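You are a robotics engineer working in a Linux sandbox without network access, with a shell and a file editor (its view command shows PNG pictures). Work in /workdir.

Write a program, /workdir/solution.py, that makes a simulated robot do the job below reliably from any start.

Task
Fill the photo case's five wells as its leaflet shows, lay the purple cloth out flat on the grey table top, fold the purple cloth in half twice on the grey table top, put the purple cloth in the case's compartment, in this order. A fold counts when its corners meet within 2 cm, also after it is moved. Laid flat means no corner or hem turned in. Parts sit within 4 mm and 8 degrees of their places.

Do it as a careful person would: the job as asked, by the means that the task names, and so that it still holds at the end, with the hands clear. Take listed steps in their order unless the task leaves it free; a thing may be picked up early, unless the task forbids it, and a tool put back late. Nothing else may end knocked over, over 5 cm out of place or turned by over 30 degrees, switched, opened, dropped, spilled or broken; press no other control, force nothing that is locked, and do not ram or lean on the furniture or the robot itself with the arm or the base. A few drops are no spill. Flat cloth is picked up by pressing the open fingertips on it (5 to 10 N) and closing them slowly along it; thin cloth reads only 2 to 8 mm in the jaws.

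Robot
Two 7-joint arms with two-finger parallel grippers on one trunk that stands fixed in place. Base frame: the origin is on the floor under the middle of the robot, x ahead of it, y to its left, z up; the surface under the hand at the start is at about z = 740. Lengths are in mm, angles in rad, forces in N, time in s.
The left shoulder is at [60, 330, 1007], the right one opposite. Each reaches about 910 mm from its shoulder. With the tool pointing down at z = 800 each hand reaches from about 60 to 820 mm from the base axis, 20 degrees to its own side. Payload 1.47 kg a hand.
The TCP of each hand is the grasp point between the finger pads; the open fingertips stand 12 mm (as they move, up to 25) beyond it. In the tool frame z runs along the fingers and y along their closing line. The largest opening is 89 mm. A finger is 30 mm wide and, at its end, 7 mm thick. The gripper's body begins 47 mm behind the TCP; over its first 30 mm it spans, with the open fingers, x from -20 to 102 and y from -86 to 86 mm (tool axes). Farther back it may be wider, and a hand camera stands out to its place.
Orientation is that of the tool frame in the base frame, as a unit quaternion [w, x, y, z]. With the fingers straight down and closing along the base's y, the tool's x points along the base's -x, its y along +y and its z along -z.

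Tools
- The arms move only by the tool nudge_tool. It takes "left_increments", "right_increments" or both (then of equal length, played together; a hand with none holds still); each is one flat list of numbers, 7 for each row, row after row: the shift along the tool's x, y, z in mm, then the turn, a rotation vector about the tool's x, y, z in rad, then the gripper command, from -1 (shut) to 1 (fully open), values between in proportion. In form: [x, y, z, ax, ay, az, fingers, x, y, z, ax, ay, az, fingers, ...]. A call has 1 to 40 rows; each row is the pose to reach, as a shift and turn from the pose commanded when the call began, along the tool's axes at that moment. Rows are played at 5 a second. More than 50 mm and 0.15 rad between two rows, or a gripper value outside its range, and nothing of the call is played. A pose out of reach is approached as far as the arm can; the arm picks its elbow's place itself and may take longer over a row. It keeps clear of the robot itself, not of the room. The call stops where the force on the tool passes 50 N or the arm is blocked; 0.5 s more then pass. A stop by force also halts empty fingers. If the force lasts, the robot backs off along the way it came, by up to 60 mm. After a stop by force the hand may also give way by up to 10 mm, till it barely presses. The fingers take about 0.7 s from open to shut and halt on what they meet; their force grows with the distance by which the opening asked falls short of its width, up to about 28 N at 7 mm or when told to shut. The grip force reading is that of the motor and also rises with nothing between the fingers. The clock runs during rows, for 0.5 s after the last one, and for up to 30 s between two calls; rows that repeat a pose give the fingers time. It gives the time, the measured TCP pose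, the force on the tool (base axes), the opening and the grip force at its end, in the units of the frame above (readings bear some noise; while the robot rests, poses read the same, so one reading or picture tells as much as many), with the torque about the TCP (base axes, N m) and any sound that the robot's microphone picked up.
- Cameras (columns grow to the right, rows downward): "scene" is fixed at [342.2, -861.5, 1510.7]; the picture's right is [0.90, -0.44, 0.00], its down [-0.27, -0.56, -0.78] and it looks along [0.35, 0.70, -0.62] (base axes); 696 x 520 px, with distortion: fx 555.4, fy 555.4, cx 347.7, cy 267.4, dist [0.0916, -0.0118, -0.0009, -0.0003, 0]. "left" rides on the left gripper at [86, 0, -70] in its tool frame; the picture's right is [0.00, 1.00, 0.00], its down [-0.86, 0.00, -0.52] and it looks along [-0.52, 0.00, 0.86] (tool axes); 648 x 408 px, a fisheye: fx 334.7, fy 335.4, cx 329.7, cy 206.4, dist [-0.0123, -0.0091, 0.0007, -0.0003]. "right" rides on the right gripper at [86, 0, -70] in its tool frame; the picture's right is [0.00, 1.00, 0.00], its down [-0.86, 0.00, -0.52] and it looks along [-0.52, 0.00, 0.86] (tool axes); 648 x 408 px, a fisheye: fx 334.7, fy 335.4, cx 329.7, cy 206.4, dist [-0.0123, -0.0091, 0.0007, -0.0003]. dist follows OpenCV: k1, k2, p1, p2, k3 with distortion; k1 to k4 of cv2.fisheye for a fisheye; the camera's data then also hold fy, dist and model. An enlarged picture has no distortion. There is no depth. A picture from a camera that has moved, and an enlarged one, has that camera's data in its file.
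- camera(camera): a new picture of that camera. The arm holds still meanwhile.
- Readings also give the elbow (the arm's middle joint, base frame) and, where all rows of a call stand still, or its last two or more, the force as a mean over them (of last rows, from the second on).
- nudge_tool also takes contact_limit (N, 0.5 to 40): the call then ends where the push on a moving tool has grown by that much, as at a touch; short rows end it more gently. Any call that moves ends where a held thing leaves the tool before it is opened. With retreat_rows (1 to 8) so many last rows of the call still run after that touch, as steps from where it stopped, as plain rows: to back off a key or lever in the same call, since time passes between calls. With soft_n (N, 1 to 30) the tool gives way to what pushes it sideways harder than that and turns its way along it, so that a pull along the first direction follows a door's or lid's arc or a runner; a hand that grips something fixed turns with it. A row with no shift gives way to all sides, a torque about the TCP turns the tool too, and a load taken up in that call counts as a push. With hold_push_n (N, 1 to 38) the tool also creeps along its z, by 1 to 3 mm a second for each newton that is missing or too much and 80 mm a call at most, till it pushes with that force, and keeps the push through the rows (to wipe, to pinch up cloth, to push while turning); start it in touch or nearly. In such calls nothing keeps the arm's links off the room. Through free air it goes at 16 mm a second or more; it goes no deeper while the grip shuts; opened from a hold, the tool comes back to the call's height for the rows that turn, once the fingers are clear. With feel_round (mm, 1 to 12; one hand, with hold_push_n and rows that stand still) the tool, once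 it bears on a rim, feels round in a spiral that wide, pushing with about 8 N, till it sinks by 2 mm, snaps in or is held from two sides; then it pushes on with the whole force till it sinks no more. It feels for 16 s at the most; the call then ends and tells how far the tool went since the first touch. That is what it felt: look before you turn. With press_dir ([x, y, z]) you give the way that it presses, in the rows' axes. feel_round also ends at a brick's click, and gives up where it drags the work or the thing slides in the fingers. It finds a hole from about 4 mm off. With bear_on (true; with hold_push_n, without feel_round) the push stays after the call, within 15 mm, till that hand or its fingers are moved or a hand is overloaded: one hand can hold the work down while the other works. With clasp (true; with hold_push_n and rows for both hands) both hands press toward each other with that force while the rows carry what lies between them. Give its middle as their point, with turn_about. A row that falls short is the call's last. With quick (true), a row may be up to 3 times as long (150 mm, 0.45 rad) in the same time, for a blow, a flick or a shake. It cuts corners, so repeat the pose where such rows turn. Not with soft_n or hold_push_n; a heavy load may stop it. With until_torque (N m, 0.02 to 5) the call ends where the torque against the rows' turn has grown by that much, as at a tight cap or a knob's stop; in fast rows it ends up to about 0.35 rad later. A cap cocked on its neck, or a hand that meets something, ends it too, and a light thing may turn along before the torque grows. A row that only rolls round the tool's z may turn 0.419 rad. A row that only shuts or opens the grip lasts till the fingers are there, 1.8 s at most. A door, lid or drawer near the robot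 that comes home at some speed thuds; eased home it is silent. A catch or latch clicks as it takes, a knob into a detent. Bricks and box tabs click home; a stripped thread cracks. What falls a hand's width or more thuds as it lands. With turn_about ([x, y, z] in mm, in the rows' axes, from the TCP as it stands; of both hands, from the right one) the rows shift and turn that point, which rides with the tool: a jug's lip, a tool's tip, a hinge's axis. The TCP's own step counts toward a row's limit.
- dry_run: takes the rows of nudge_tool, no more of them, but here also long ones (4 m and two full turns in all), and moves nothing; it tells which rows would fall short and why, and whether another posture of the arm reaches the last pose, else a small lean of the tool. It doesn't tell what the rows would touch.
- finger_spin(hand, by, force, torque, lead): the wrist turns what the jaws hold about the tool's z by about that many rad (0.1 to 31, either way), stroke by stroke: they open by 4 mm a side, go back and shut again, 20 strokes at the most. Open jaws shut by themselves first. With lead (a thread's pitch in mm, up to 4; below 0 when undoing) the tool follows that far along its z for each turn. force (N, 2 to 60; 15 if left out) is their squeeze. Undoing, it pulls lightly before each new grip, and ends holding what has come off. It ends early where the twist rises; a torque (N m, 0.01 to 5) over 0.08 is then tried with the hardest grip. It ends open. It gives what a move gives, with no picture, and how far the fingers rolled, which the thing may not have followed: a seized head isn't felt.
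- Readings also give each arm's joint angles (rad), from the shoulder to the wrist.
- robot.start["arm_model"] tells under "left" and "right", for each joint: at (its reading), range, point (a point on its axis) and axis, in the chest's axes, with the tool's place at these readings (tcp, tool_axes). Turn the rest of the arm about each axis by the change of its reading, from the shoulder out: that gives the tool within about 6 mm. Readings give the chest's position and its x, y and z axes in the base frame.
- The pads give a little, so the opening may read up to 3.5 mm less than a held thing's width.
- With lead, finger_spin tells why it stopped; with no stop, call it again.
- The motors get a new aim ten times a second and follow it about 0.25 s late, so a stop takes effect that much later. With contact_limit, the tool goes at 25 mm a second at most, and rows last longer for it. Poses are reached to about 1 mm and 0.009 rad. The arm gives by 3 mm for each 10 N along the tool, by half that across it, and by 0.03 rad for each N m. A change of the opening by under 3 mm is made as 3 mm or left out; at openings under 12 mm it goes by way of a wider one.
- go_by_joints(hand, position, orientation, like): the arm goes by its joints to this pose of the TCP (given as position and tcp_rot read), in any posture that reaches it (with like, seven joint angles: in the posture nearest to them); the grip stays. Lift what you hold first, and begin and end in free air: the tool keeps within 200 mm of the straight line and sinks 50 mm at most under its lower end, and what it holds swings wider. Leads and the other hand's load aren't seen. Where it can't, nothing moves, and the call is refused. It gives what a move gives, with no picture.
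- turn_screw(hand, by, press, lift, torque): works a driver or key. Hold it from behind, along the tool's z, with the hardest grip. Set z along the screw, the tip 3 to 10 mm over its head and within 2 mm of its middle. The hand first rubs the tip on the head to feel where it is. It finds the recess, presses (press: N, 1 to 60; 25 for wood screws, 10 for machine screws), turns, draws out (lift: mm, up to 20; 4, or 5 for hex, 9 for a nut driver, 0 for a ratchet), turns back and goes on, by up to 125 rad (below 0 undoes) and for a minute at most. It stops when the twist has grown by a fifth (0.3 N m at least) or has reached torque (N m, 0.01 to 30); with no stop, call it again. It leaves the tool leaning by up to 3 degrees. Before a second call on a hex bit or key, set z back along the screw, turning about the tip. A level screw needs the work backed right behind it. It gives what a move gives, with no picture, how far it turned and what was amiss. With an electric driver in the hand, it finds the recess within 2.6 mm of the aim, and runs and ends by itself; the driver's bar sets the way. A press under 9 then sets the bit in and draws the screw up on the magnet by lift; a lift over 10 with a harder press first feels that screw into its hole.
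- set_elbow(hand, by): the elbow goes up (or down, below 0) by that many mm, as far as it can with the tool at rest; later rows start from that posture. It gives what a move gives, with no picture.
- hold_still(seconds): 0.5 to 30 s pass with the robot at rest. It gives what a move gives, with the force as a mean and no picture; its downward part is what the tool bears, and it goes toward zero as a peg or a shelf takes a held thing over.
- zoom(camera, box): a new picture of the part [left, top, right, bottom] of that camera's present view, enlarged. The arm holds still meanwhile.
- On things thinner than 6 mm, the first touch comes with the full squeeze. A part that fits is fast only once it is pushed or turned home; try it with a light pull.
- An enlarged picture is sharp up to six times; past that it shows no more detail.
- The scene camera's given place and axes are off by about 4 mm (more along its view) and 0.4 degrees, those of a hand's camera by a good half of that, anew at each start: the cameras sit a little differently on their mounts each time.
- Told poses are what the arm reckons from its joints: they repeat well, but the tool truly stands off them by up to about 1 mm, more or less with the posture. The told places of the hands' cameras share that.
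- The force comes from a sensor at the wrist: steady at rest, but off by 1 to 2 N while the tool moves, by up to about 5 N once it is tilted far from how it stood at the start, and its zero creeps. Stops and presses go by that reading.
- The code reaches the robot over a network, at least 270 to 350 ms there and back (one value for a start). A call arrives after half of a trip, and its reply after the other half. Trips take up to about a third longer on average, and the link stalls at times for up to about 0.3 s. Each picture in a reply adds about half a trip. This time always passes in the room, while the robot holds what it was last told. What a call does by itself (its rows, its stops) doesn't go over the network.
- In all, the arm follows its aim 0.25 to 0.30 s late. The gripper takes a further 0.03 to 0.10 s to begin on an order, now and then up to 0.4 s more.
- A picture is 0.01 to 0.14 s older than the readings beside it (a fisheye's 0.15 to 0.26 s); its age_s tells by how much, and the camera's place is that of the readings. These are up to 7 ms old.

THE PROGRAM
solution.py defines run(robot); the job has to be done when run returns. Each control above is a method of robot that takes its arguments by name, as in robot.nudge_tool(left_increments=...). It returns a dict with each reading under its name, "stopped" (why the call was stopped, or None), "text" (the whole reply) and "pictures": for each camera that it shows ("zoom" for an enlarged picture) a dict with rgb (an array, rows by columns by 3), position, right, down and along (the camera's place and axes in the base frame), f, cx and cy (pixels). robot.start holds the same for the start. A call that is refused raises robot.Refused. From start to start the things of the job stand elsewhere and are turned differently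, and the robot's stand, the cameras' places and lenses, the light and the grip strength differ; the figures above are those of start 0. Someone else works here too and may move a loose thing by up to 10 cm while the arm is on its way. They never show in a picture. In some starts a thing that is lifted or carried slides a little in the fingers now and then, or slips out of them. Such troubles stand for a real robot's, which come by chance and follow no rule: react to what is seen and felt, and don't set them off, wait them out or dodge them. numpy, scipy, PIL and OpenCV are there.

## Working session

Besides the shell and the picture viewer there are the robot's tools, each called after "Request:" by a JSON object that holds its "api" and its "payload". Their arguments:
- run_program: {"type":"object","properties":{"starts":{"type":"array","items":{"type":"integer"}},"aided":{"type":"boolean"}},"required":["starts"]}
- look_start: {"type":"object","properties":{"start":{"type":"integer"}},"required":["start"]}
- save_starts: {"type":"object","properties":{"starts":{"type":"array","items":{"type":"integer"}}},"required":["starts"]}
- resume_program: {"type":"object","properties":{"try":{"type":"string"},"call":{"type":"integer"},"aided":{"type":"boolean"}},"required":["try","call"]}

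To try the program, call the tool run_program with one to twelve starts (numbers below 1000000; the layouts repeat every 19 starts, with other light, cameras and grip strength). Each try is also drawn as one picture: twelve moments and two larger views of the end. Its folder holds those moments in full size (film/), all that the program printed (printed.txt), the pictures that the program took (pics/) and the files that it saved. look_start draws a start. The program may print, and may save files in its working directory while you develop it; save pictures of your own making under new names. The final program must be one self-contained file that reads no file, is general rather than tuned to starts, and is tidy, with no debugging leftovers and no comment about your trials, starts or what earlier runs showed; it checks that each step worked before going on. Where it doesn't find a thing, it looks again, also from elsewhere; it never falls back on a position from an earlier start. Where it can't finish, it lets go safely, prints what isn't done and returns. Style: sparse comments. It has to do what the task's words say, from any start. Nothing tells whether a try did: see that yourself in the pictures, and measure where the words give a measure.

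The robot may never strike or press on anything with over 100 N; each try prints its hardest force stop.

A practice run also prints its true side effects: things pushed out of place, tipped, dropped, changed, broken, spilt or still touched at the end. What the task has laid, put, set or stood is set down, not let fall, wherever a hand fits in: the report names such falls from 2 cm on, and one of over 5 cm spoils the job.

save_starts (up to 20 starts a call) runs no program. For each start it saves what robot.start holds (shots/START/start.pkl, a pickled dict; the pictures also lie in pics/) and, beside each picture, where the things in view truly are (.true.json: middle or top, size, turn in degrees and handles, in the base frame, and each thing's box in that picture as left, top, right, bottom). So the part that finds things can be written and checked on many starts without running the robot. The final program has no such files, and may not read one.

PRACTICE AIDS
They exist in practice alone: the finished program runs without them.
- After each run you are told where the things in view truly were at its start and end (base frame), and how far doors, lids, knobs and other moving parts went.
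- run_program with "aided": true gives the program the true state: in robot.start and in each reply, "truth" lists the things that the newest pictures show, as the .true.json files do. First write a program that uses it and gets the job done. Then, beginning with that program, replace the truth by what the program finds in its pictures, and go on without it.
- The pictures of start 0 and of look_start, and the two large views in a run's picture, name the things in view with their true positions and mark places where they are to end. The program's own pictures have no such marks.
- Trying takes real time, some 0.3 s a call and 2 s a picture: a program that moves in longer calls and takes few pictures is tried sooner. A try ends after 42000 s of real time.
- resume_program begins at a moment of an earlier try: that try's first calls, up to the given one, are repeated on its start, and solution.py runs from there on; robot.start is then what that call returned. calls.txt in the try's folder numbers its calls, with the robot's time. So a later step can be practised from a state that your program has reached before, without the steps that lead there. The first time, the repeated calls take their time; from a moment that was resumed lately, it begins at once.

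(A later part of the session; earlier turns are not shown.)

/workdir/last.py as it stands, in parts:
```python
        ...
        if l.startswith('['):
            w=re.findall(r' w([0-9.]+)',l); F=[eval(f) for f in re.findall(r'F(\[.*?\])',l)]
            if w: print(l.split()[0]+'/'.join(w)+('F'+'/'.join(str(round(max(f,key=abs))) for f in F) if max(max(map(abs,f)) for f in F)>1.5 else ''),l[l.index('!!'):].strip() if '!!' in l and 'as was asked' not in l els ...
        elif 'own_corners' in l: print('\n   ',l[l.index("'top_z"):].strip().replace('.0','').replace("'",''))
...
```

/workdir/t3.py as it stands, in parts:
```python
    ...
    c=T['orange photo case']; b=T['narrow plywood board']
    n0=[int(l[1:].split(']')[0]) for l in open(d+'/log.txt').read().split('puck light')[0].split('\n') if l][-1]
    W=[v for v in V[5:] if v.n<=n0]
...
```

```bash
cd /workdir && cat > lg.py <<'E'
"""lg.py RUNGLOB [pattern]: compact log"""
import sys,glob,re
for d in sorted(glob.glob('runs/'+sys.argv[1])):
    print('\n==',d[5:],end=' ')
    for l in open(d+'/log.txt'):
        l=l.strip()
        if l.startswith('['):
            F=[max(map(abs,eval(f))) for f in re.findall(r'F(\[.*?\])',l)]
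            o=''
            if '!!' in l and 'as was asked' not in l: o=l[l.index('!!')+4:][:130]
            if F and max(F)>12: o+=f' F{max(F)}'
            if 'go_by' in l: o+=' gobyj'
            if o: print('<'+l.split()[0]+o+'>',end=' ')
        elif len(sys.argv)<3 or re.search(sys.argv[2],l): print(('\n ' if re.match('inspect|survey|PHASE',l) else '')+re.sub(r'\.0\b','',l).replace(', ',','),end='; ')
E
python3 lg.py '017_start4[16]' 'insp|grasp|held|depth|stand|well|at gr'
```

```text
== 017_start41 
 inspect puck light [456.2,-404.7,765.7] 0.1 82.7 [455,-406,765]; grasp [456.2,-404.7,788.6] -180 0 21.2 70; at grip [-0.1,-0.4,-0.4] 83.5; held [0.2,-0,0] 3.8 62.1; well [0,-0.1]; depth 1.5; 
 inspect puck light [370.9,-130.3,768.4] 1.3 79.5 [370,-131,768]; 
 inspect macro lens [288.9,-345.7,768.1] 0.5 89.5 [288,-347,768]; grasp [288.9,-339.4,793.3] 90 15 13.6 56.5; at grip [-0.3,-0.6,0.4] 85.4; held [-2.5,-0.6,3.4] 4.7 74.2; well [-0.3,-0.3]; depth 8.6; held [-0,0.1,-0.3] 0.6 75.3; well [0.3,-0.3]; depth 8.8; held [-0.4,0.2,0] 1.6 76.5; well [-0.2,0.4]; depth 8.5; held [0,0.4,0.4] 1.1 67.4; well [0.3,-0.2]; depth 8.3; held [-0.9,0.3,0.6] 0.2 69.7; well [-0.2,0]; depth 7.6; stand at [595,-260,740] -199.4 20.5 25.7; held [0.7,-0.6,-0.7] 0.8 70.4; 
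 inspect macro lens [600.3,-260.2,758.9] 0.4 84 [600,-261,759]; grasp [600.3,-260.2,781.2] -135 0 19.5 56.5; at grip [0.2,-0.5,-0] 83.2; held [-1,0.5,0.8] 0.2 89.2; well [0.2,0.1]; depth -0.8; 
 inspect macro lens [419.9,-183.7,771.1] 9.3 67.6 [421,-183,771]; 
 inspect macro lens [420.4,-183.5,771.2] 7.6 69.4 [421,-183,771]; grasp [420.2,-183.7,793.6] -105 0 5.8 56.5; at grip [0.5,1,0.1] 54.6; held [3.7,0.6,-0.7] 0.2 86.9; well [0.1,0.2]; depth 3; 
 inspect macro lens [419.9,-184.2,771.2] 1.7 76.2 [419,-186,771]; 
 inspect ball head [282.9,-408.9,777.3] 0.4 86.2 [282,-410,777]; grasp [284.5,-402.6,794.3] 75 15 18.8 47; at grip [-0.2,-0.1,-0.4] 83.3; held [0.4,-0.9,1.6] 0.5 85.6; well [0,-0.2]; depth -1; 
 inspect ball head [453,-134.2,779.8] 0.1 78.6 [452,-135,780]; 
 inspect putty pot [459.2,-301.3,757.3] 89.9 82.4 [458,-302,756]; grasp [459.1,-298.3,773] -88.6 0 10.6 51.7; at grip [-0.4,0.4,-0.2] 91.2; stand at [595,-260,740] -80 89.6 -31; <[152]'the right forearm leant on something, up to 58 N', 'hardest press of base, trunk or arm so far: 58 N', 'stops so far: 1', 'stoppe> held [0.1,1.6,1.4] 1.3 100; <[154]'the right forearm leant on something, up to 53 N', 'hardest press of base, trunk or arm so far: 58 N', 'stops so far: 2', 'stoppe> <[155]'the right forearm leant on something, up to 54 N', 'hardest press of base, trunk or arm so far: 58 N', 'stops so far: 3', 'stoppe> <[156]'the right forearm leant on something, up to 9 N', 'hardest press of base, trunk or arm so far: 58 N', 'stops so far: 3']> <[157]'the right forearm leant on something, up to 6 N', 'hardest press of base, trunk or arm so far: 58 N', 'stops so far: 3']> <[158]'hardest press of base, trunk or arm so far: 58 N', 'stops so far: 3']> <[159]'hardest press of base, trunk or arm so far: 58 N', 'stops so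 far: 3']> <[161]'hardest press of base, trunk or arm so far: 58 N', 'stops so far: 3']> 
 inspect putty pot [624.6,-252.2,757.7] 0.1 87.5 [624,-253,758]; grasp [624.6,-252.2,781.5] -135 0 16.5 51.7; <[163]'hardest press of base, trunk or arm so far: 58 N', 'stops so far: 3']> <[164]'hardest press of base, trunk or arm so far: 58 N', 'stops so far: 3']> at grip [0.4,-0.2,0.7] 90.2; <[166]'hardest press of base, trunk or arm so far: 58 N', 'stops so far: 3']> <[167]'hardest press of base, trunk or arm so far: 58 N', 'stops so far: 3']> <[168]'hardest press of base, trunk or arm so far: 58 N', 'stops so far: 3']> held [0.6,-0,-0.4] 0.1 77.9; well [0.1,-0.3]; <[171]'hardest press of base, trunk or arm so far: 58 N', 'stops so far: 3']> depth 0.1; <[173]'hardest press of base, trunk or arm so far: 58 N', 'stops so far: 3']> <[174]'hardest press of base, trunk or arm so far: 58 N', 'stops so far: 3']> <[175]'hardest press of base, trunk or arm so far: 58 N', 'stops so far: 3']> <[177]'hardest press of base, trunk or arm so far: 58 N', 'stops so far: 3']> 
 inspect putty pot [482.5,-214.9,771] 1.6 73.6 [482,-216,770]; <[179]'hardest press of base, trunk or arm so far: 58 N', 'stops so far: 3']> <[181]'hardest press of base, trunk or arm so far: 58 N', 'stops so far: 3']> 
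 inspect lens spray [357.1,-365.4,779.1] 0.1 82.3 [357,-366,780]; grasp [357.1,-365.4,790.5] -195 0 17.3 40; <[183]'hardest press of base, trunk or arm so far: 58 N', 'stops so far: 3']> <[184]'hardest press of base, trunk or arm so far: 58 N', 'stops so far: 3']> at grip [0.3,0.6,0.7] 85.2; <[186]'hardest press of base, trunk or arm so far: 58 N', 'stops so far: 3']> <[187]'hardest press of base, trunk or arm so far: 58 N', 'stops so far: 3']> <[188]'hardest press of base, trunk or arm so far: 58 N', 'stops so far: 3']> held [1.3,-0.7,-2.2] 1.2 86.2; well [-0,-0.3]; <[191]'hardest press of base, trunk or arm so far: 58 N', 'stops so far: 3']> depth 1.4; <[193]'hardest press of base, trunk or arm so far: 58 N', 'stops so far: 3']> <[194]'hardest press of base, trunk or arm so far: 58 N', 'stops so far: 3']> <[195]'hardest press of base, trunk or arm so far: 58 N', 'stops so far: 3']> <[197]'hardest press of base, trunk or arm so far: 58 N', 'stops so far: 3']> 
 inspect lens spray [509,-161.4,782.9] 0.2 79.5 [508,-162,783]; 
== 017_start46 
 inspect puck light [624.6,-401.8,765.1] 0.5 81.1 [625,-403,765]; grasp [624.6,-401.8,788.1] -180 0 20.7 70; at grip [0.5,-0,0.3] 80.2; held [0.5,-0,-0.7] 0.1 86.2; well [-0.5,0.1]; depth 0.1; 
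 inspect puck light [669.2,-232.5,767.4] 3.5 74.7 [670,-233,768]; 
 inspect macro lens [372.8,-373.7,768.5] 0.1 88.8 [373,-375,768]; grasp [372.8,-373.7,790.8] -150 0 20.1 56.5; at grip [-0.3,-0,-0.4] 85.3; held [-0.8,-0.1,0.4] 0.1 92.8; well [-0.2,0.6]; depth -0.1; 
 inspect macro lens [695.2,-164.4,770.3] 9.6 67.3 [698,-164,771]; 
 inspect macro lens [697.7,-163.4,774.8] 9.6 51.3 [698,-164,771]; grasp [697.4,-163.5,797.2] -90 0 9.4 56.5; at grip [0.1,1.5,-0.3] 44.3; held [-0.3,-0,4.2] 3.4 98; well [-0.2,-0.2]; depth -0.5; 
 inspect macro lens [695.8,-164.8,770.9] 8.4 68.7 [697,-164,771]; 
 inspect macro lens [696.2,-163.7,770.8] 3.5 69.7 [697,-164,771]; 
 inspect ball head [454.7,-290.6,766.7] 57.4 83.8 [455,-292,766]; grasp [454.9,-293.4,778.8] -85.4 11 10.2 47; at grip [0.2,0.7,0] 82.1; stand at [495,15,740] -80 46.2 9.9; held [1.6,-0.2,0.8] 2.5 81.2; 
 inspect ball head [495.5,11.7,767.7] 0.2 84.1 [496,11,768]; grasp [495.5,11.7,781.8] -165 0 18.5 47; at grip [-0.4,0.1,0.3] 87.9; held [-0.7,-0.7,0.2] 0.3 80.4; well [-0,0.5]; depth -0.4; 
 inspect ball head [639.3,-155.2,780.2] 0.5 74.1 [640,-156,780]; 
 inspect putty pot [548.8,-373.7,767.3] 0.2 85.7 [549,-375,767]; grasp [548.9,-373.7,791.1] -195 0 19.6 51.7; at grip [0.2,-0.2,0.1] 86.5; held [0.1,-0.3,-0.3] 1.3 83.5; well [0.2,0]; depth 1.2; 
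 inspect putty pot [693.5,-95.5,772.1] 27.6 63.5 [700,-94,770]; 
 inspect putty pot [699.4,-99.3,773.2] 26.6 64.4 [700,-94,770]; grasp [699.8,-93.5,800.6] -93.7 0 12.1 51.7; at grip [0.9,1,-2.2] 59.5; held [3,-0.8,-7.8] 11.5 75.7; held [-0.1,0.2,-0.6] 0.5 78.4; held [-0.2,0.4,0.1] 0.4 83.1; held [0.4,-1.7,0.4] 3.2 80.1; held [-2.8,-0.7,2] 2.7 78.8; stand at [520,-385,740] -122.1 40 13.8; held [-4.9,0.4,6.2] 0.3 65.8; 
 inspect putty pot [516.3,-393.7,766] 89.4 89.2 [517,-395,766]; grasp [510.9,-400.7,780.7] 52.7 22 14 51.7; at grip [-0.3,-0.1,0.6] 89.4; stand at [520,-385,740] -80 67.2 9.7; held [1.8,0.4,0.5] 0.6 100; <[194]'right hand out of reach, approached as far as the arm can: row 2 (row 2: joint 1 at its end (1 is at the shoulder); short by 30.0> 
 inspect putty pot [519.7,-385.4,766.3] 0.5 90.9 [520,-387,767]; grasp [519.7,-385.4,790] -90 0 27.6 51.7; at grip [0.2,0.5,1] 83.7; held [0.1,0.5,-1.6] 0.9 82.8; well [0.3,0.8]; depth 1; 
 inspect putty pot [702.1,-98.7,771.9] 28 62.2 [700,-94,770]; 
 inspect putty pot [697.2,-94.8,769.8] 10.1 62 [700,-94,770]; grasp [697.1,-94.9,793.6] -150 0 5.1 51.7; at grip [1.7,0.9,0.5] 58.1; held [2.6,-0.6,-0.7] 11.2 84.7; well [0.3,0.1]; depth 1; 
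 inspect putty pot [693.6,-97.5,771.8] 28 66.8 [699,-95,770]; 
 inspect putty pot [698,-94,770.4] 4.5 68.7 [699,-95,770]; 
 inspect lens spray [596.2,-298.7,760] 65.8 78 [597,-299,762]; grasp [596.2,-298.7,776.5] -90.3 0 12.1 40; at grip [0.4,1,2.6] 90.1; stand at [570,-360,740] -60 65.8 19.4; <[248]'right hand out of reach, approached as far as the arm can: row 11 (row 11: joint 1 at its end (1 is at the shoulder); short by 16> held [-1.1,0.7,0.1] 1.1 93.8; <[250]'right hand out of reach, approached as far as the arm can: row 1 (row 1: joint 1 at its end (1 is at the shoulder); short by 11.0> <[251]'right hand out of reach, approached as far as the arm can: row 13 (row 13: joint 1 at its end (1 is at the shoulder); short by 4.> <[253]'right hand out of reach, approached as far as the arm can: row 1 (row 1: joint 1 at its end (1 is at the shoulder); short by 17.0> <[254]'right hand out of reach, approached as far as the arm can: row 3 (row 3: joint 1 at its end (1 is at the shoulder); short by 26.0> 
 inspect lens spray [567.9,-358,779.7] 0 95.6 [569,-359,780]; grasp [567.9,-358,791.1] -90 0 26.9 40; at grip [-0.1,-0.8,-0.5] 82.1; held [-0.9,0.6,-0] 0.3 76.5; well [0.6,1.6]; depth -0.2; 
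 inspect lens spray [639.1,-93.1,782.9] 0.2 79.9 [640,-94,783]; 
```

```bash
cd /workdir && ls && wc -l src/* && cat solution.py && cat dev.py && cat exp.py
```

```text
brief.py
dev.py
exp.py
last.py
lg.py
pics
pk.py
runs
sheet.py
shots
solution.py
src
start0
surveys.py
t1.py
t2.py
t3.py
t4.py
t5.py
truth.py
v
    1 src/ORDER
  255 src/base.py
  221 src/cloth.py
   63 src/clothsee.py
  214 src/motion.py
  220 src/parts.py
  165 src/partsee.py
  110 src/room.py
  217 src/roomsee.py
 1466 total
exec(open('/workdir/exp.py').read())
def run(api):
    x=Spy(api); b=Robot(x); room=Room(b)
    room.survey(); b.move(b.left,np.array([380.,400,1100]),tool_axes(120),settle=0)
    assert room.measure_wells()
    Packer(b,room).fill()
"""helpers for experiments"""
import sys,time,pickle,os,json
for _f in open('/workdir/src/ORDER').read().split(): exec(compile(open(f'/workdir/src/{_f}.py').read(),_f+'.py','exec'))
class Spy:
    """logs calls; keeps the truth if there is one"""
    def __init__(s,api):
        Spy.me=s; s._a=api; s.start=dict(api.start); s.Refused=api.Refused; s.n=0; s.truth={}; s.pics=[]; s.state=s.start
        s.no=int(os.getcwd().split('start')[-1]); s0=f'/workdir/v/start{s.no}.pkl'
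        if s.start.get('t')==0: pickle.dump(s.start,open(s0,'wb'))
        else:
            s0=pickle.load(open(s0,'rb')); s.start['arm_model']=s0['arm_model']; s.start['pictures']=s0['pictures']
        s.log=open('log.txt','w',buffering=1); s._t(s.start); s.t0=time.time()
        if 'left_position' not in s.start: s.start.update({k:v for k,v in s.hold_still(seconds=0.5).items() if k!='pictures'})
    def _t(s,r):
        for t in r.get('truth') or []: s.truth[t['name']]=t
    def say(s,*a): print(*a,file=s.log)
    def __getattr__(s,name):
        def call(**kw):
            t=time.time(); r=getattr(s._a,name)(**kw); s.n+=1; s._t(r)
            opts={k:(len(v)//7 if k.endswith('increments') else np.round(v).tolist() if k=='box' else v) for k,v in kw.items()}
            line=f"[{s.n}] {name} {opts} real={time.time()-t:.1f}/{time.time()-s.t0:.0f}".replace('_increments','').replace("'",'').replace('nudge_tool ','')
            if 'left_position' in r:
                s.state=r
                line+=f" t={r['t']}"
                for h in ('left','right'):
                    if h+'_increments' in kw or kw.get('hand')==h: line+=f" {h[0].upper()}{r[h+'_position']} F{r[h+'_ft_force']} w{r[h+'_width']} q{np.round(r[h+'_joint angles'],1).tolist()}".replace(', ',',')
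                extra=[l for l in r['text'].split('\n') if not l.startswith(('left_','right_','t:','chest','left joints','right joints'))]
                if extra: line+=' !! '+str(extra)[:170]
            elif name=='dry_run': line+=r['text']
            for c,p in r.get('pictures',{}).items():
                side=kw.get('camera'); q=dict(p); q['rgb']=cv2.imencode('.png',p['rgb'])[1]
                q.update(n=s.n,side=side,truth=dict(s.truth),tool=[s.state.get(f'{side}_{k}') for k in ('position','tcp_rot','width')])
                os.makedirs('pk',exist_ok=True); pickle.dump(q,open(f'pk/{s.n:03d}.pkl','wb'))
            s.say(line)
            return r
        return call
    def cloth(s):
        t=s.truth['purple cloth']; s.say('   cloth',{k:v for k,v in t.items() if k not in('name','corners')}); return np.array(t['own_corners'])
def cam_pose(cam_at,yaw,pitch):
    R=tool_axes(yaw,pitch); return np.array(cam_at,float)-R@CAMERA_IN_TOOL,R
def load(f):
    q=pickle.load(open(f,'rb')); q['rgb']=cv2.imdecode(q['rgb'],1); tool=None
    if q['tool'][0] is not None:
        w,x,y,z=q['tool'][1]; tool=(np.array(q['tool'][0]),Rotation.from_quat([x,y,z,w]).as_matrix(),q['tool'][2])
    v=View(q,tool); v.truth=q['truth']; v.side=q['side']; v.n=q['n']; v.width=q['tool'][2]; return v

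def say(*a): print(*[np.round(x,1).tolist() if isinstance(x,(np.ndarray,float)) else x for x in a],file=Spy.me.log if hasattr(Spy,'me') else sys.stdout)
class TrueRoom:
    def __init__(s,x):
        sys.path.insert(0,'/workdir'); T={}
        for c in ['scene','left','right']:
            for t in json.load(open(f'/workdir/shots/{x.no%19}/pics/000_{c}.true.json'))['things']: T[t['name']]=t
        s.table=Box(T['grey table top']['top'],0,787,910); c=T['orange photo case']; s.case=Box(c['centre'],c['yaw']+90,336,216,766); s.cloth=np.array(T['purple cloth']['centre'][:2])
import glob
def views(d): return [load(f) for f in sorted(glob.glob(d+'/pk/*.pkl'))]
exec(open('/workdir/dev.py').read())
def variant():
    L=open('/workdir/v/queue').read().split('\n'); open('/workdir/v/queue','w').write('\n'.join(L[1:])); say('VARIANT',L[0]); return eval(L[0])
def tcp(xy,h,rot,w=0): return at(xy,740+h+14*abs(rot[2,0]))-tip_length(w)*rot[:,2]
def pinch2(b,T,w,F=8,step=7):
    b.follow({h:[(tcp(p,70,R,w),R,w)] for h,(p,R) in T.items()},settle=0)
    b.follow({h:[(tcp(p,z,R,w),R,w) for z in (30,10,4,1,-1)] for h,(p,R) in T.items()},speed=150)
    b.play({h:[(h.pos,h.rot,o) for o in list(np.linspace(w,13,5))+[0,0]] for h in T},hold_push_n=F)
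def closeup(b,h): return b.zoom(h,h.pos+25*h.rot[:,2],55)
def overview(b,c,r=230):
    L,R=b.left,b.right; y=bearing(L.rot[:,1])-90; y=np.clip(round((y%360)/90)*90,90,270)
    p,Q=cam_pose(at(c-30*heading(y),1150),y,-15)
    b.follow({L:[(p,Q,89)],R:[([400,-230,950],tool_axes(bearing(R.rot[:,1])-90),None)]}); b.zoom(L,at(c,740),r); return b.api.cloth()
```

```bash
cd /workdir && cat src/base.py src/motion.py
```

```text
from contextlib import suppress
from functools import cache, cached_property
from itertools import product

import cv2
import numpy as np
from scipy import ndimage
from scipy.spatial import ConvexHull
from scipy.spatial.transform import Rotation, Slerp

TABLE_Z = 740.0
UP = np.array([0.0, 0.0, 1.0])
MAX_OPENING = 89.0
CAMERA_IN_TOOL = np.array([86.0, 0.0, -70.0])
CAMERA_PITCH = 31.1
GRIPPER_BODY = np.array([[[-24, -52, -90], [24, 52, -47]], [[-58, -20, -123], [-24, 20, -85]],
                         [[-37, -52, -160], [37, 52, -90]], [[-45, -55, -270], [45, 55, -160]],
                         [[74, -14, -101], [110, 14, -68]]], float)


class GiveUp(Exception):
    """A step cannot be finished."""


# ---------------------------------------------------------------- geometry

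def norm(v):
    return float(np.linalg.norm(v))


def unit(v):
    v = np.asarray(v, float)
    return v / np.maximum(np.linalg.norm(v, axis=-1, keepdims=True), 1e-9)


def at(xy, z):
    xy = np.asarray(xy, float)[..., :2]
    return np.concatenate([xy, np.broadcast_to(z, xy.shape[:-1])[..., None]], -1)


def heading(degrees):
    a = np.radians(degrees)
    return np.stack([np.cos(a), np.sin(a)], -1)


def bearing(v):
    return float(np.degrees(np.arctan2(v[1], v[0])))


def wrap(degrees):
    return (degrees + 180.0) % 360.0 - 180.0


def left_of(v):
    return np.array([-v[1], v[0]])


def turn(axis, degrees):
    return Rotation.from_rotvec(unit(axis) * np.radians(degrees)).as_matrix()


def angle_between(a, b):
    return float(np.degrees(np.arccos(np.clip(unit(a) @ unit(b), -1, 1))))


def lattice(low, high, step):
    """Points of a grid, x along its columns."""
    return np.dstack(np.meshgrid(np.arange(low[0], high[0], step), np.arange(low[1], high[1], step))).astype(float)


def tool_axes(yaw, pitch=0.0, roll=0.0):
    """Fingers down, the camera facing `yaw`; pitch swings the fingertips toward that heading."""
    return turn(UP, yaw) @ np.diag([-1.0, 1.0, -1.0]) @ turn([0, 1, 0], -pitch) @ turn([0, 0, 1], roll)


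def tip_length(opening):
    """How far the fingertips stand beyond the TCP; the linkage pushes them out as it shuts."""
    return np.sqrt(55.0 ** 2 - (opening / 2 - 8) ** 2) - 29.5


def finger_blocks(opening):
    """Pads and links as (low corner, high corner) in the tool's axes."""
    blocks = np.array([[[-15.5, 0, -41], [15.5, 7, 0]], [[-8, 7, -41], [8, 14, -12]],
                       [[-15, 0, -65], [15, 21, -41]], [[-8, 15, -100], [8, 50, -60]]]) + [0, opening / 2, tip_length(opening)]
    return [*blocks, *np.sort(blocks * [1, -1, 1], axis=1)]


def skin(blocks, step):
    """Points over the faces of blocks."""
    points = []
    for low, high in blocks:
        grid = np.stack(np.meshgrid(*[np.linspace(a, b, int(np.ceil((b - a) / step)) + 1) for a, b in zip(low, high)]), -1)
        points.append(grid[((grid == low) | (grid == high)).any(-1)])
    return np.vstack(points)


@cache
def gripper_points(opening):
    return np.vstack([skin(finger_blocks(opening), 11), skin(GRIPPER_BODY, 24)])


class Prism:
    """The convex hull of some points on the table, up to a height."""

    def __init__(self, points, top):
        self.sides, self.top = ConvexHull(points).equations, top

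    def gap(self, points):
        return (np.asarray(points, float)[..., :2] @ self.sides[:, :2].T + self.sides[:, 2]).max(-1)

    def distance(self, points):
        side, above = self.gap(points), points[..., 2] - self.top
        return np.hypot(np.maximum(side, 0), np.maximum(above, 0)) + np.minimum(np.maximum(side, above), 0)


class Box(Prism):
    """An upright box standing on the table; `yaw` is the heading of its length."""

    def __init__(self, centre, yaw, length, width, top=TABLE_Z):
        self.centre, self.yaw, self.top = np.array(centre[:2], float), yaw, top
        self.half = np.array([length, width]) / 2
        self.axes = np.array([heading(yaw), heading(yaw + 90)])

    def point(self, local):
        return self.centre + np.asarray(local, float) @ self.axes

    def local(self, points):
        return (np.asarray(points, float)[..., :2] - self.centre) @ self.axes.T

    def corners(self):
        return self.point(self.half * [[1, 1], [-1, 1], [-1, -1], [1, -1]])

    def outline(self, per_side=16):
        corners, steps = self.corners(), np.arange(per_side)[:, None, None] / per_side
        return (corners + steps * (np.roll(corners, -1, 0) - corners)).reshape(-1, 2)

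    def gap(self, points):
        """Distance from the footprint, negative inside it."""
        over = np.abs(self.local(points)) - self.half
        return np.linalg.norm(np.maximum(over, 0), axis=-1) + np.minimum(over.max(-1), 0)


# ---------------------------------------------------------------- cameras

class View:
    """A picture with its camera model."""

    def __init__(self, picture, tool=None, mount=None, cast=(0, 0, 0)):
        self.rgb = np.ascontiguousarray(picture["rgb"], np.uint8)
        self.size = np.array(self.rgb.shape[1::-1])
        self.cast = cast
        self.told_origin = np.array(picture["position"], float)
        axes = np.array([picture["right"], picture["down"], picture["along"]], float).T
        u, _, vt = np.linalg.svd(axes)
        self.told_axes = u @ vt
        self.focal = np.array([picture["f"], picture.get("fy", picture["f"])], float)
        self.centre = np.array([picture["cx"], picture["cy"]], float)
        self.model = picture.get("model")
        self.dist = np.array(picture.get("dist", np.zeros(5)), float)
        self.tool = tool
        self.remount(mount)

    def remount(self, mount):
        self.origin, self.axes = self.told_origin, self.told_axes
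        if mount is not None and self.tool is not None:
            tool_rot = self.tool[1]
            self.origin = self.told_origin + tool_rot @ mount[:3]
            self.axes = Rotation.from_rotvec(tool_rot @ mount[3:] / 1000).as_matrix() @ self.told_axes

    @cached_property
    def raw_tone(self):
        red, green, blue = cv2.split(np.log((cv2.GaussianBlur(self.rgb.astype(np.float32), (0, 0), 0.8) + 8) / 160))
        tone = cv2.merge([red - green, green - blue, (red + green + blue) / 3])
        for block in [*finger_blocks(self.tool[2]), GRIPPER_BODY[0]] if self.tool else []:
            points = self.tool[0] + skin([block + [[-1], [1]]], 15) @ self.tool[1].T
            hull = cv2.convexHull(np.int32(np.clip(self.project(points), -9999, 9999)))
            cv2.fillConvexPoly(tone, hull, (np.nan,) * 3)
        return tone

    def tone_at(self, pixels):
        """Logs of red over green, green over blue and brightness; NaN outside the picture and on the gripper."""
        flat = np.asarray(pixels, np.float32).reshape(-1, 2)
        rows = np.zeros((len(flat) // 1024 + 1, 1024, 2), np.float32)
        rows.reshape(-1, 2)[:len(flat)] = np.clip(flat, -9, 9999)
        tone = cv2.remap(self.raw_tone, rows, None, cv2.INTER_LINEAR, borderValue=(np.nan,) * 3)
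        return tone.reshape(-1, 3)[:len(flat)].reshape(np.shape(pixels)[:-1] + (3,)) - np.float32(self.cast)

    def tone(self, points):
        return self.tone_at(self.project(points))

    def _spread(self, theta):
        k, t2 = self.dist, theta * theta
        return 1 + t2 * (k[0] + t2 * (k[1] + t2 * (k[2] + t2 * k[3])))

    def _distort(self, xy):
        k1, k2, p1, p2, k3 = self.dist
        x, y = xy[..., 0], xy[..., 1]
        r2 = np.minimum(x * x + y * y, 1.5)
        gain = 1 + r2 * (k1 + r2 * (k2 + r2 * k3))
        return np.stack([x * gain + 2 * p1 * x * y + p2 * (r2 + 2 * x * x),
                         y * gain + p1 * (r2 + 2 * y * y) + 2 * p2 * x * y], -1)

    def project(self, points):
        local = (np.asarray(points, float) - self.origin) @ self.axes
        if self.model == "fisheye":
            radius = np.maximum(np.hypot(local[..., 0], local[..., 1]), 1e-9)
            theta = np.minimum(np.arctan2(radius, local[..., 2]), 1.6)
            xy = local[..., :2] * (theta * self._spread(theta) / radius)[..., None]
        else:
            xy = local[..., :2] / np.maximum(local[..., 2:], 1e-3)
            if self.model is not None:
                xy = self._distort(xy)
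        return xy * self.focal + self.centre

    def rays(self, pixels):
        seen = (np.asarray(pixels, float) - self.centre) / self.focal
        if self.model == "fisheye":
            radius = np.maximum(np.linalg.norm(seen, axis=-1, keepdims=True), 1e-9)
            theta = radius
            for _ in range(8):
                theta = radius / self._spread(theta)
            local = np.concatenate([seen / radius * np.sin(theta), np.cos(theta)], -1)
        else:
            xy = seen
            if self.model is not None:
                for _ in range(8):
                    xy = xy + seen - self._distort(xy)
            local = np.concatenate([xy, np.ones_like(xy[..., :1])], -1)
        world = local @ self.axes.T
        return world / np.linalg.norm(world, axis=-1, keepdims=True)

    def on_plane(self, pixels, z):
        ray = self.rays(pixels)
        return self.origin + ray * (z - self.origin[2]) / np.minimum(ray[..., 2:], -1e-3)


class TopView:
    """A picture redrawn from straight above, one pixel to the millimetre, columns along x."""

    def __init__(self, view, low, high, z):
        self.low = np.array(low, float)
        xs, ys = np.meshgrid(np.arange(low[0], high[0]), np.arange(low[1], high[1]))
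        self.xy = np.dstack([xs, ys])
        pixels = view.project(np.dstack([xs, ys, np.full(xs.shape, z)])).astype(np.float32)
        self.rgb = cv2.remap(view.rgb, pixels, None, cv2.INTER_LINEAR)
        self.seen = cv2.remap(np.ones(view.rgb.shape[:2], np.uint8), pixels, None, cv2.INTER_NEAREST) > 0


def largest_blob(mask):
    labels, count = ndimage.label(mask)
    return labels == 1 + np.argmax(np.bincount(labels.ravel())[1:]) if count else mask > 0


def disc(radius):
    return cv2.getStructuringElement(cv2.MORPH_ELLIPSE, (2 * radius + 1, 2 * radius + 1))


# ---------------------------------------------------------------- motion

class Kinematics:
    """One arm, solved for the posture with its elbow straight up."""

    FREE = [0, 1, 3, 4, 5]

    def __init__(self, model, chest):
        self.rest = np.array(model["at"], float)
        self.points = np.array(model["point"], float) + chest
        self.axes = np.array([unit(a) for a in model["axis"]])
        self.tcp = np.array(model["tcp"], float) + chest
        self.tool = np.array(model["tool_axes"], float).T
        self.shoulder = self.points[0]
        self.roll_sense = np.sign(self.axes[6] @ self.tool[:, 2])

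    def forward(self, joints):
        turns = Rotation.from_rotvec(self.axes * (joints - self.rest)[:, None]).as_matrix()
        rot, shift = np.eye(3), np.zeros(3)
        points, axes = np.zeros((7, 3)), np.zeros((7, 3))
        for i in range(7):
            points[i], axes[i] = rot @ self.points[i] + shift, rot @ self.axes[i]
            rot = rot @ turns[i]
            shift = points[i] - rot @ self.points[i]
        return rot @ self.tcp + shift, rot @ self.tool, points, axes

    def solve(self, position, rot):
        wrist = position - 240 * rot[:, 2] - self.shoulder
        joints = np.array([np.arctan2(wrist[1], wrist[0]) * self.axes[0, 2], 0, 0, 2.0, 0, 1.2, 0])
        for _ in range(40):
            tcp, tool, points, axes = self.forward(joints)
            error = np.r_[(position - tcp) / 300, np.cross(tool[:, 2], rot[:, 2])]
            if norm(error) < 2e-3:
                roll = np.arctan2(rot[:, 0] @ tool[:, 1], rot[:, 0] @ tool[:, 0])
                joints[6] = roll * self.roll_sense
                return joints
            swing = axes - np.outer(axes @ tool[:, 2], tool[:, 2])
            jacobian = np.c_[np.cross(axes, tcp - points) / 300, swing][self.FREE].T
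            step = np.linalg.solve(jacobian.T @ jacobian + 2e-3 * np.eye(5), jacobian.T @ error)
            joints[self.FREE] += step * min(1.0, 0.4 / max(np.abs(step).max(), 1e-9))
        return None

    def ease(self, position, rot):
        """How many radians the posture keeps from joint ends and singularities; below 0 is bad."""
        q = self.solve(np.asarray(position, float), rot)
        if q is None:
            return -9.0
        return min(2.9 - abs(q[6]), q[5] - 0.2, 2.45 - q[5], 1.9 - abs(q[4]), q[3] - 0.75, 3.05 - q[3])


class Hand:
    def __init__(self, side, start):
        self.side = side
        self.kin = Kinematics(start["arm_model"][side], np.array(start["chest position"]))
        self.mount, self.cast = np.zeros(6), np.zeros(3)
        self.lens = start["pictures"][side]
        self.read(start)
        self.opening = self.width

    def read(self, reply):
        w, x, y, z = reply[self.side + "_tcp_rot"]
        self.rot = Rotation.from_quat([x, y, z, w]).as_matrix()
        self.pos = np.array(reply[self.side + "_position"], float)
        self.force = np.array(reply[self.side + "_ft_force"], float)
        self.width = float(reply[self.side + "_width"])
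        self.joints = np.array(reply[self.side + "_joint angles"], float)

    def viewpoint(self):
        """The camera as it stands now, for aiming; it holds no present picture."""
        axes = self.rot @ turn([0, 1, 0], -CAMERA_PITCH)
        return View(dict(self.lens, position=self.pos + self.rot @ CAMERA_IN_TOOL,
                         right=axes[:, 1], down=-axes[:, 0], along=axes[:, 2]))

    def view(self, picture):
        return View(picture, (self.pos, self.rot, self.width), self.mount, self.cast)

    def yaw(self):
        return bearing(self.rot[:, 1]) - 90

    def vantage(self, target, distance, yaw, pitch=0, off=22):
        """A pose near that yaw in which the camera sees the target, `off` degrees from the fingers' line."""
        axis = at(left_of(self.kin.shoulder - target), 0)
        for lean, swerve in sorted(product((0, 15, 30, 45), range(-180, 180, 20)), key=lambda way: 3 * way[0] + abs(way[1])):
            rot = turn(axis, lean) @ tool_axes(yaw + swerve, pitch)
            position = target - rot @ (CAMERA_IN_TOOL + distance * turn([0, 1, 0], -off)[:, 2])
            if self.kin.ease(position, rot) > 0:
                return position, rot
        raise GiveUp(f"the {self.side} hand cannot get a view of {np.round(target)}")

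    def leaning(self, tip, yaw, most=60):
        """A pose with the shut fingertips at `tip`, leaning away from the shoulder no more than reach needs."""
        axis = at(left_of(self.kin.shoulder - tip), 0)
        for lean in range(0, most + 1, 10):
            rot = turn(axis, lean) @ tool_axes(yaw)
            position = tip - tip_length(0) * rot[:, 2] + UP * (15 * abs(rot[2, 0]) + 7 * abs(rot[2, 1]))
            if self.kin.ease(position, rot) > 0:
                return position, rot
        return None

    def turn_between(self, roll_now, rot_from, position, rot_to):
        """Split a turn into a swing of the tool's z and the roll that stays off the wrist's stop."""
        axis = np.cross(rot_from[:, 2], rot_to[:, 2])
        swing = unit(axis) * np.arctan2(norm(axis), rot_from[:, 2] @ rot_to[:, 2])
        swung = Rotation.from_rotvec(swing).as_matrix() @ rot_from
        roll = np.arctan2(rot_to[:, 0] @ swung[:, 1], rot_to[:, 0] @ swung[:, 0])
        sense = self.kin.roll_sense
        goal = self.kin.solve(position, rot_to) if abs(roll) > 0.15 else None
        if goal is not None:
            roll += 2 * np.pi * np.round((sense * (goal[6] - roll_now) - roll) / (2 * np.pi))
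        return swing, roll, roll_now + sense * roll


class Robot:
    """Moves and pictures in the base frame."""

    def __init__(self, api):
        self.api = api
        self.left, self.right = Hand("left", api.start), Hand("right", api.start)
        self.stopped = None
        self.fell_short = False

    def other(self, hand):
        return self.left if hand is self.right else self.right

    def note(self, reply):
        self.left.read(reply)
        self.right.read(reply)
        self.stopped = reply["stopped"]
        self.fell_short = "out of reach" in reply["text"]

    def play(self, tracks, **options):
        """Play rows of (position, axes, opening) per hand; False if a call was cut short."""
        count = len(next(iter(tracks.values())))
        first = 0
        while first < count:
            rows, last = {hand: [] for hand in tracks}, first
            while last < min(count, first + 40):
                steps = {hand: np.r_[hand.rot.T @ (track[last][0] - hand.pos),
                                     Rotation.from_matrix(hand.rot.T @ track[last][1]).as_rotvec(),
                                     np.clip(2 * track[last][2] / MAX_OPENING - 1, -1, 1)]
                         for hand, track in tracks.items()}
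                if max(norm(step[3:6]) for step in steps.values()) > 2.9:
                    break
                for hand, step in steps.items():
                    rows[hand] += np.round(step, 5).tolist()
                    hand.opening = tracks[hand][last][2]
                last += 1
            self.note(self.api.nudge_tool(**{h.side + "_increments": r for h, r in rows.items()}, **options))
            if self.stopped or self.fell_short:
                return False
            first = last
        return True

    def follow(self, paths, speed=240.0, spin=0.72, settle=1, **options):
        """Move hands together through waypoints (position, axes, opening); None keeps a value."""
        tracks = {hand: [] for hand in paths}
        state = {hand: (hand.pos, hand.rot, hand.opening, hand.joints[6]) for hand in paths}
        for index in range(len(next(iter(paths.values())))):
            legs, count = {}, 1
            for hand, path in paths.items():
                pos, rot, opening, wrist = state[hand]
                goal = [old if new is None else new for old, new in zip(state[hand], path[index])]
                shift = np.asarray(goal[0], float) - pos
                swing, roll, wrist = hand.turn_between(wrist, rot, pos + shift, goal[1])
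                legs[hand] = (pos, shift, rot, swing, roll, opening, goal[2] - opening)
                state[hand] = (pos + shift, goal[1], goal[2], wrist)
                count = max(count, int(np.ceil(5 * max(norm(shift) / speed, np.hypot(norm(swing), roll) / spin))))
            for hand, (pos, shift, rot, swing, roll, opening, spread) in legs.items():
                for s in np.arange(1, count + 1) / count:
                    axes = Rotation.from_rotvec(swing * s).as_matrix() @ rot @ turn(UP, np.degrees(roll * s))
                    tracks[hand].append((pos + shift * s, axes, opening + spread * s))
        for track in tracks.values():
            track += track[-1:] * settle
        return self.play(tracks, **options)

    def move(self, hand, position=None, rot=None, opening=None, **options):
        return self.follow({hand: [(position, rot, opening)]}, **options)

    def travel(self, hand, position, rot, opening=None, floor=TABLE_Z + 130):
        """Go there by way of a height at which the hand clears what is on the table."""
        path = [(at(hand.pos, floor), None, None)] if hand.pos[2] < floor - 1 else []
        if position[2] < floor:
            path.append((at(position, floor), rot, opening))
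        return self.follow({hand: path + [(position, rot, opening)]})

    def untangle(self, hand):
        """In free air, bring an elbow that has drifted round back to the top."""
        upright = hand.kin.solve(hand.pos, hand.rot)
        if upright is not None and max(abs(hand.joints[0]), abs(hand.joints[2])) > 1.7:
            x, y, z, w = Rotation.from_matrix(hand.rot).as_quat()
            with suppress(self.api.Refused):
                self.note(self.api.go_by_joints(hand=hand.side, position=hand.pos.tolist(),
                                                orientation=[w, x, y, z], like=upright.tolist()))

    def grip(self, hands, opening, rows=1, settle=1, **options):
        tracks = {hand: [(hand.pos, hand.rot, hand.opening + (opening - hand.opening) * min(1, i / rows))
                         for i in range(1, rows + settle + 1)] for hand in hands}
        return self.play(tracks, **options)

    def look(self, hand=None):
        name = hand.side if hand else "scene"
        picture = self.api.camera(camera=name)["pictures"][name]
        return hand.view(picture) if hand else View(picture)

    def zoom(self, hand, centre, radius):
        """An enlarged picture of the ball of that radius round `centre`."""
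        aim = hand.viewpoint()
        pixels, size = aim.project(centre + radius * heading(np.arange(0, 360, 45)) @ aim.axes[:, :2].T), aim.size
        low = np.clip(pixels.min(0), 0, size - 40)
        box = np.r_[low, np.clip(pixels.max(0), low + 39, size - 1)]
        picture = self.api.zoom(camera=hand.side, box=np.round(box).tolist())["pictures"]["zoom"]
        return hand.view(picture)
```

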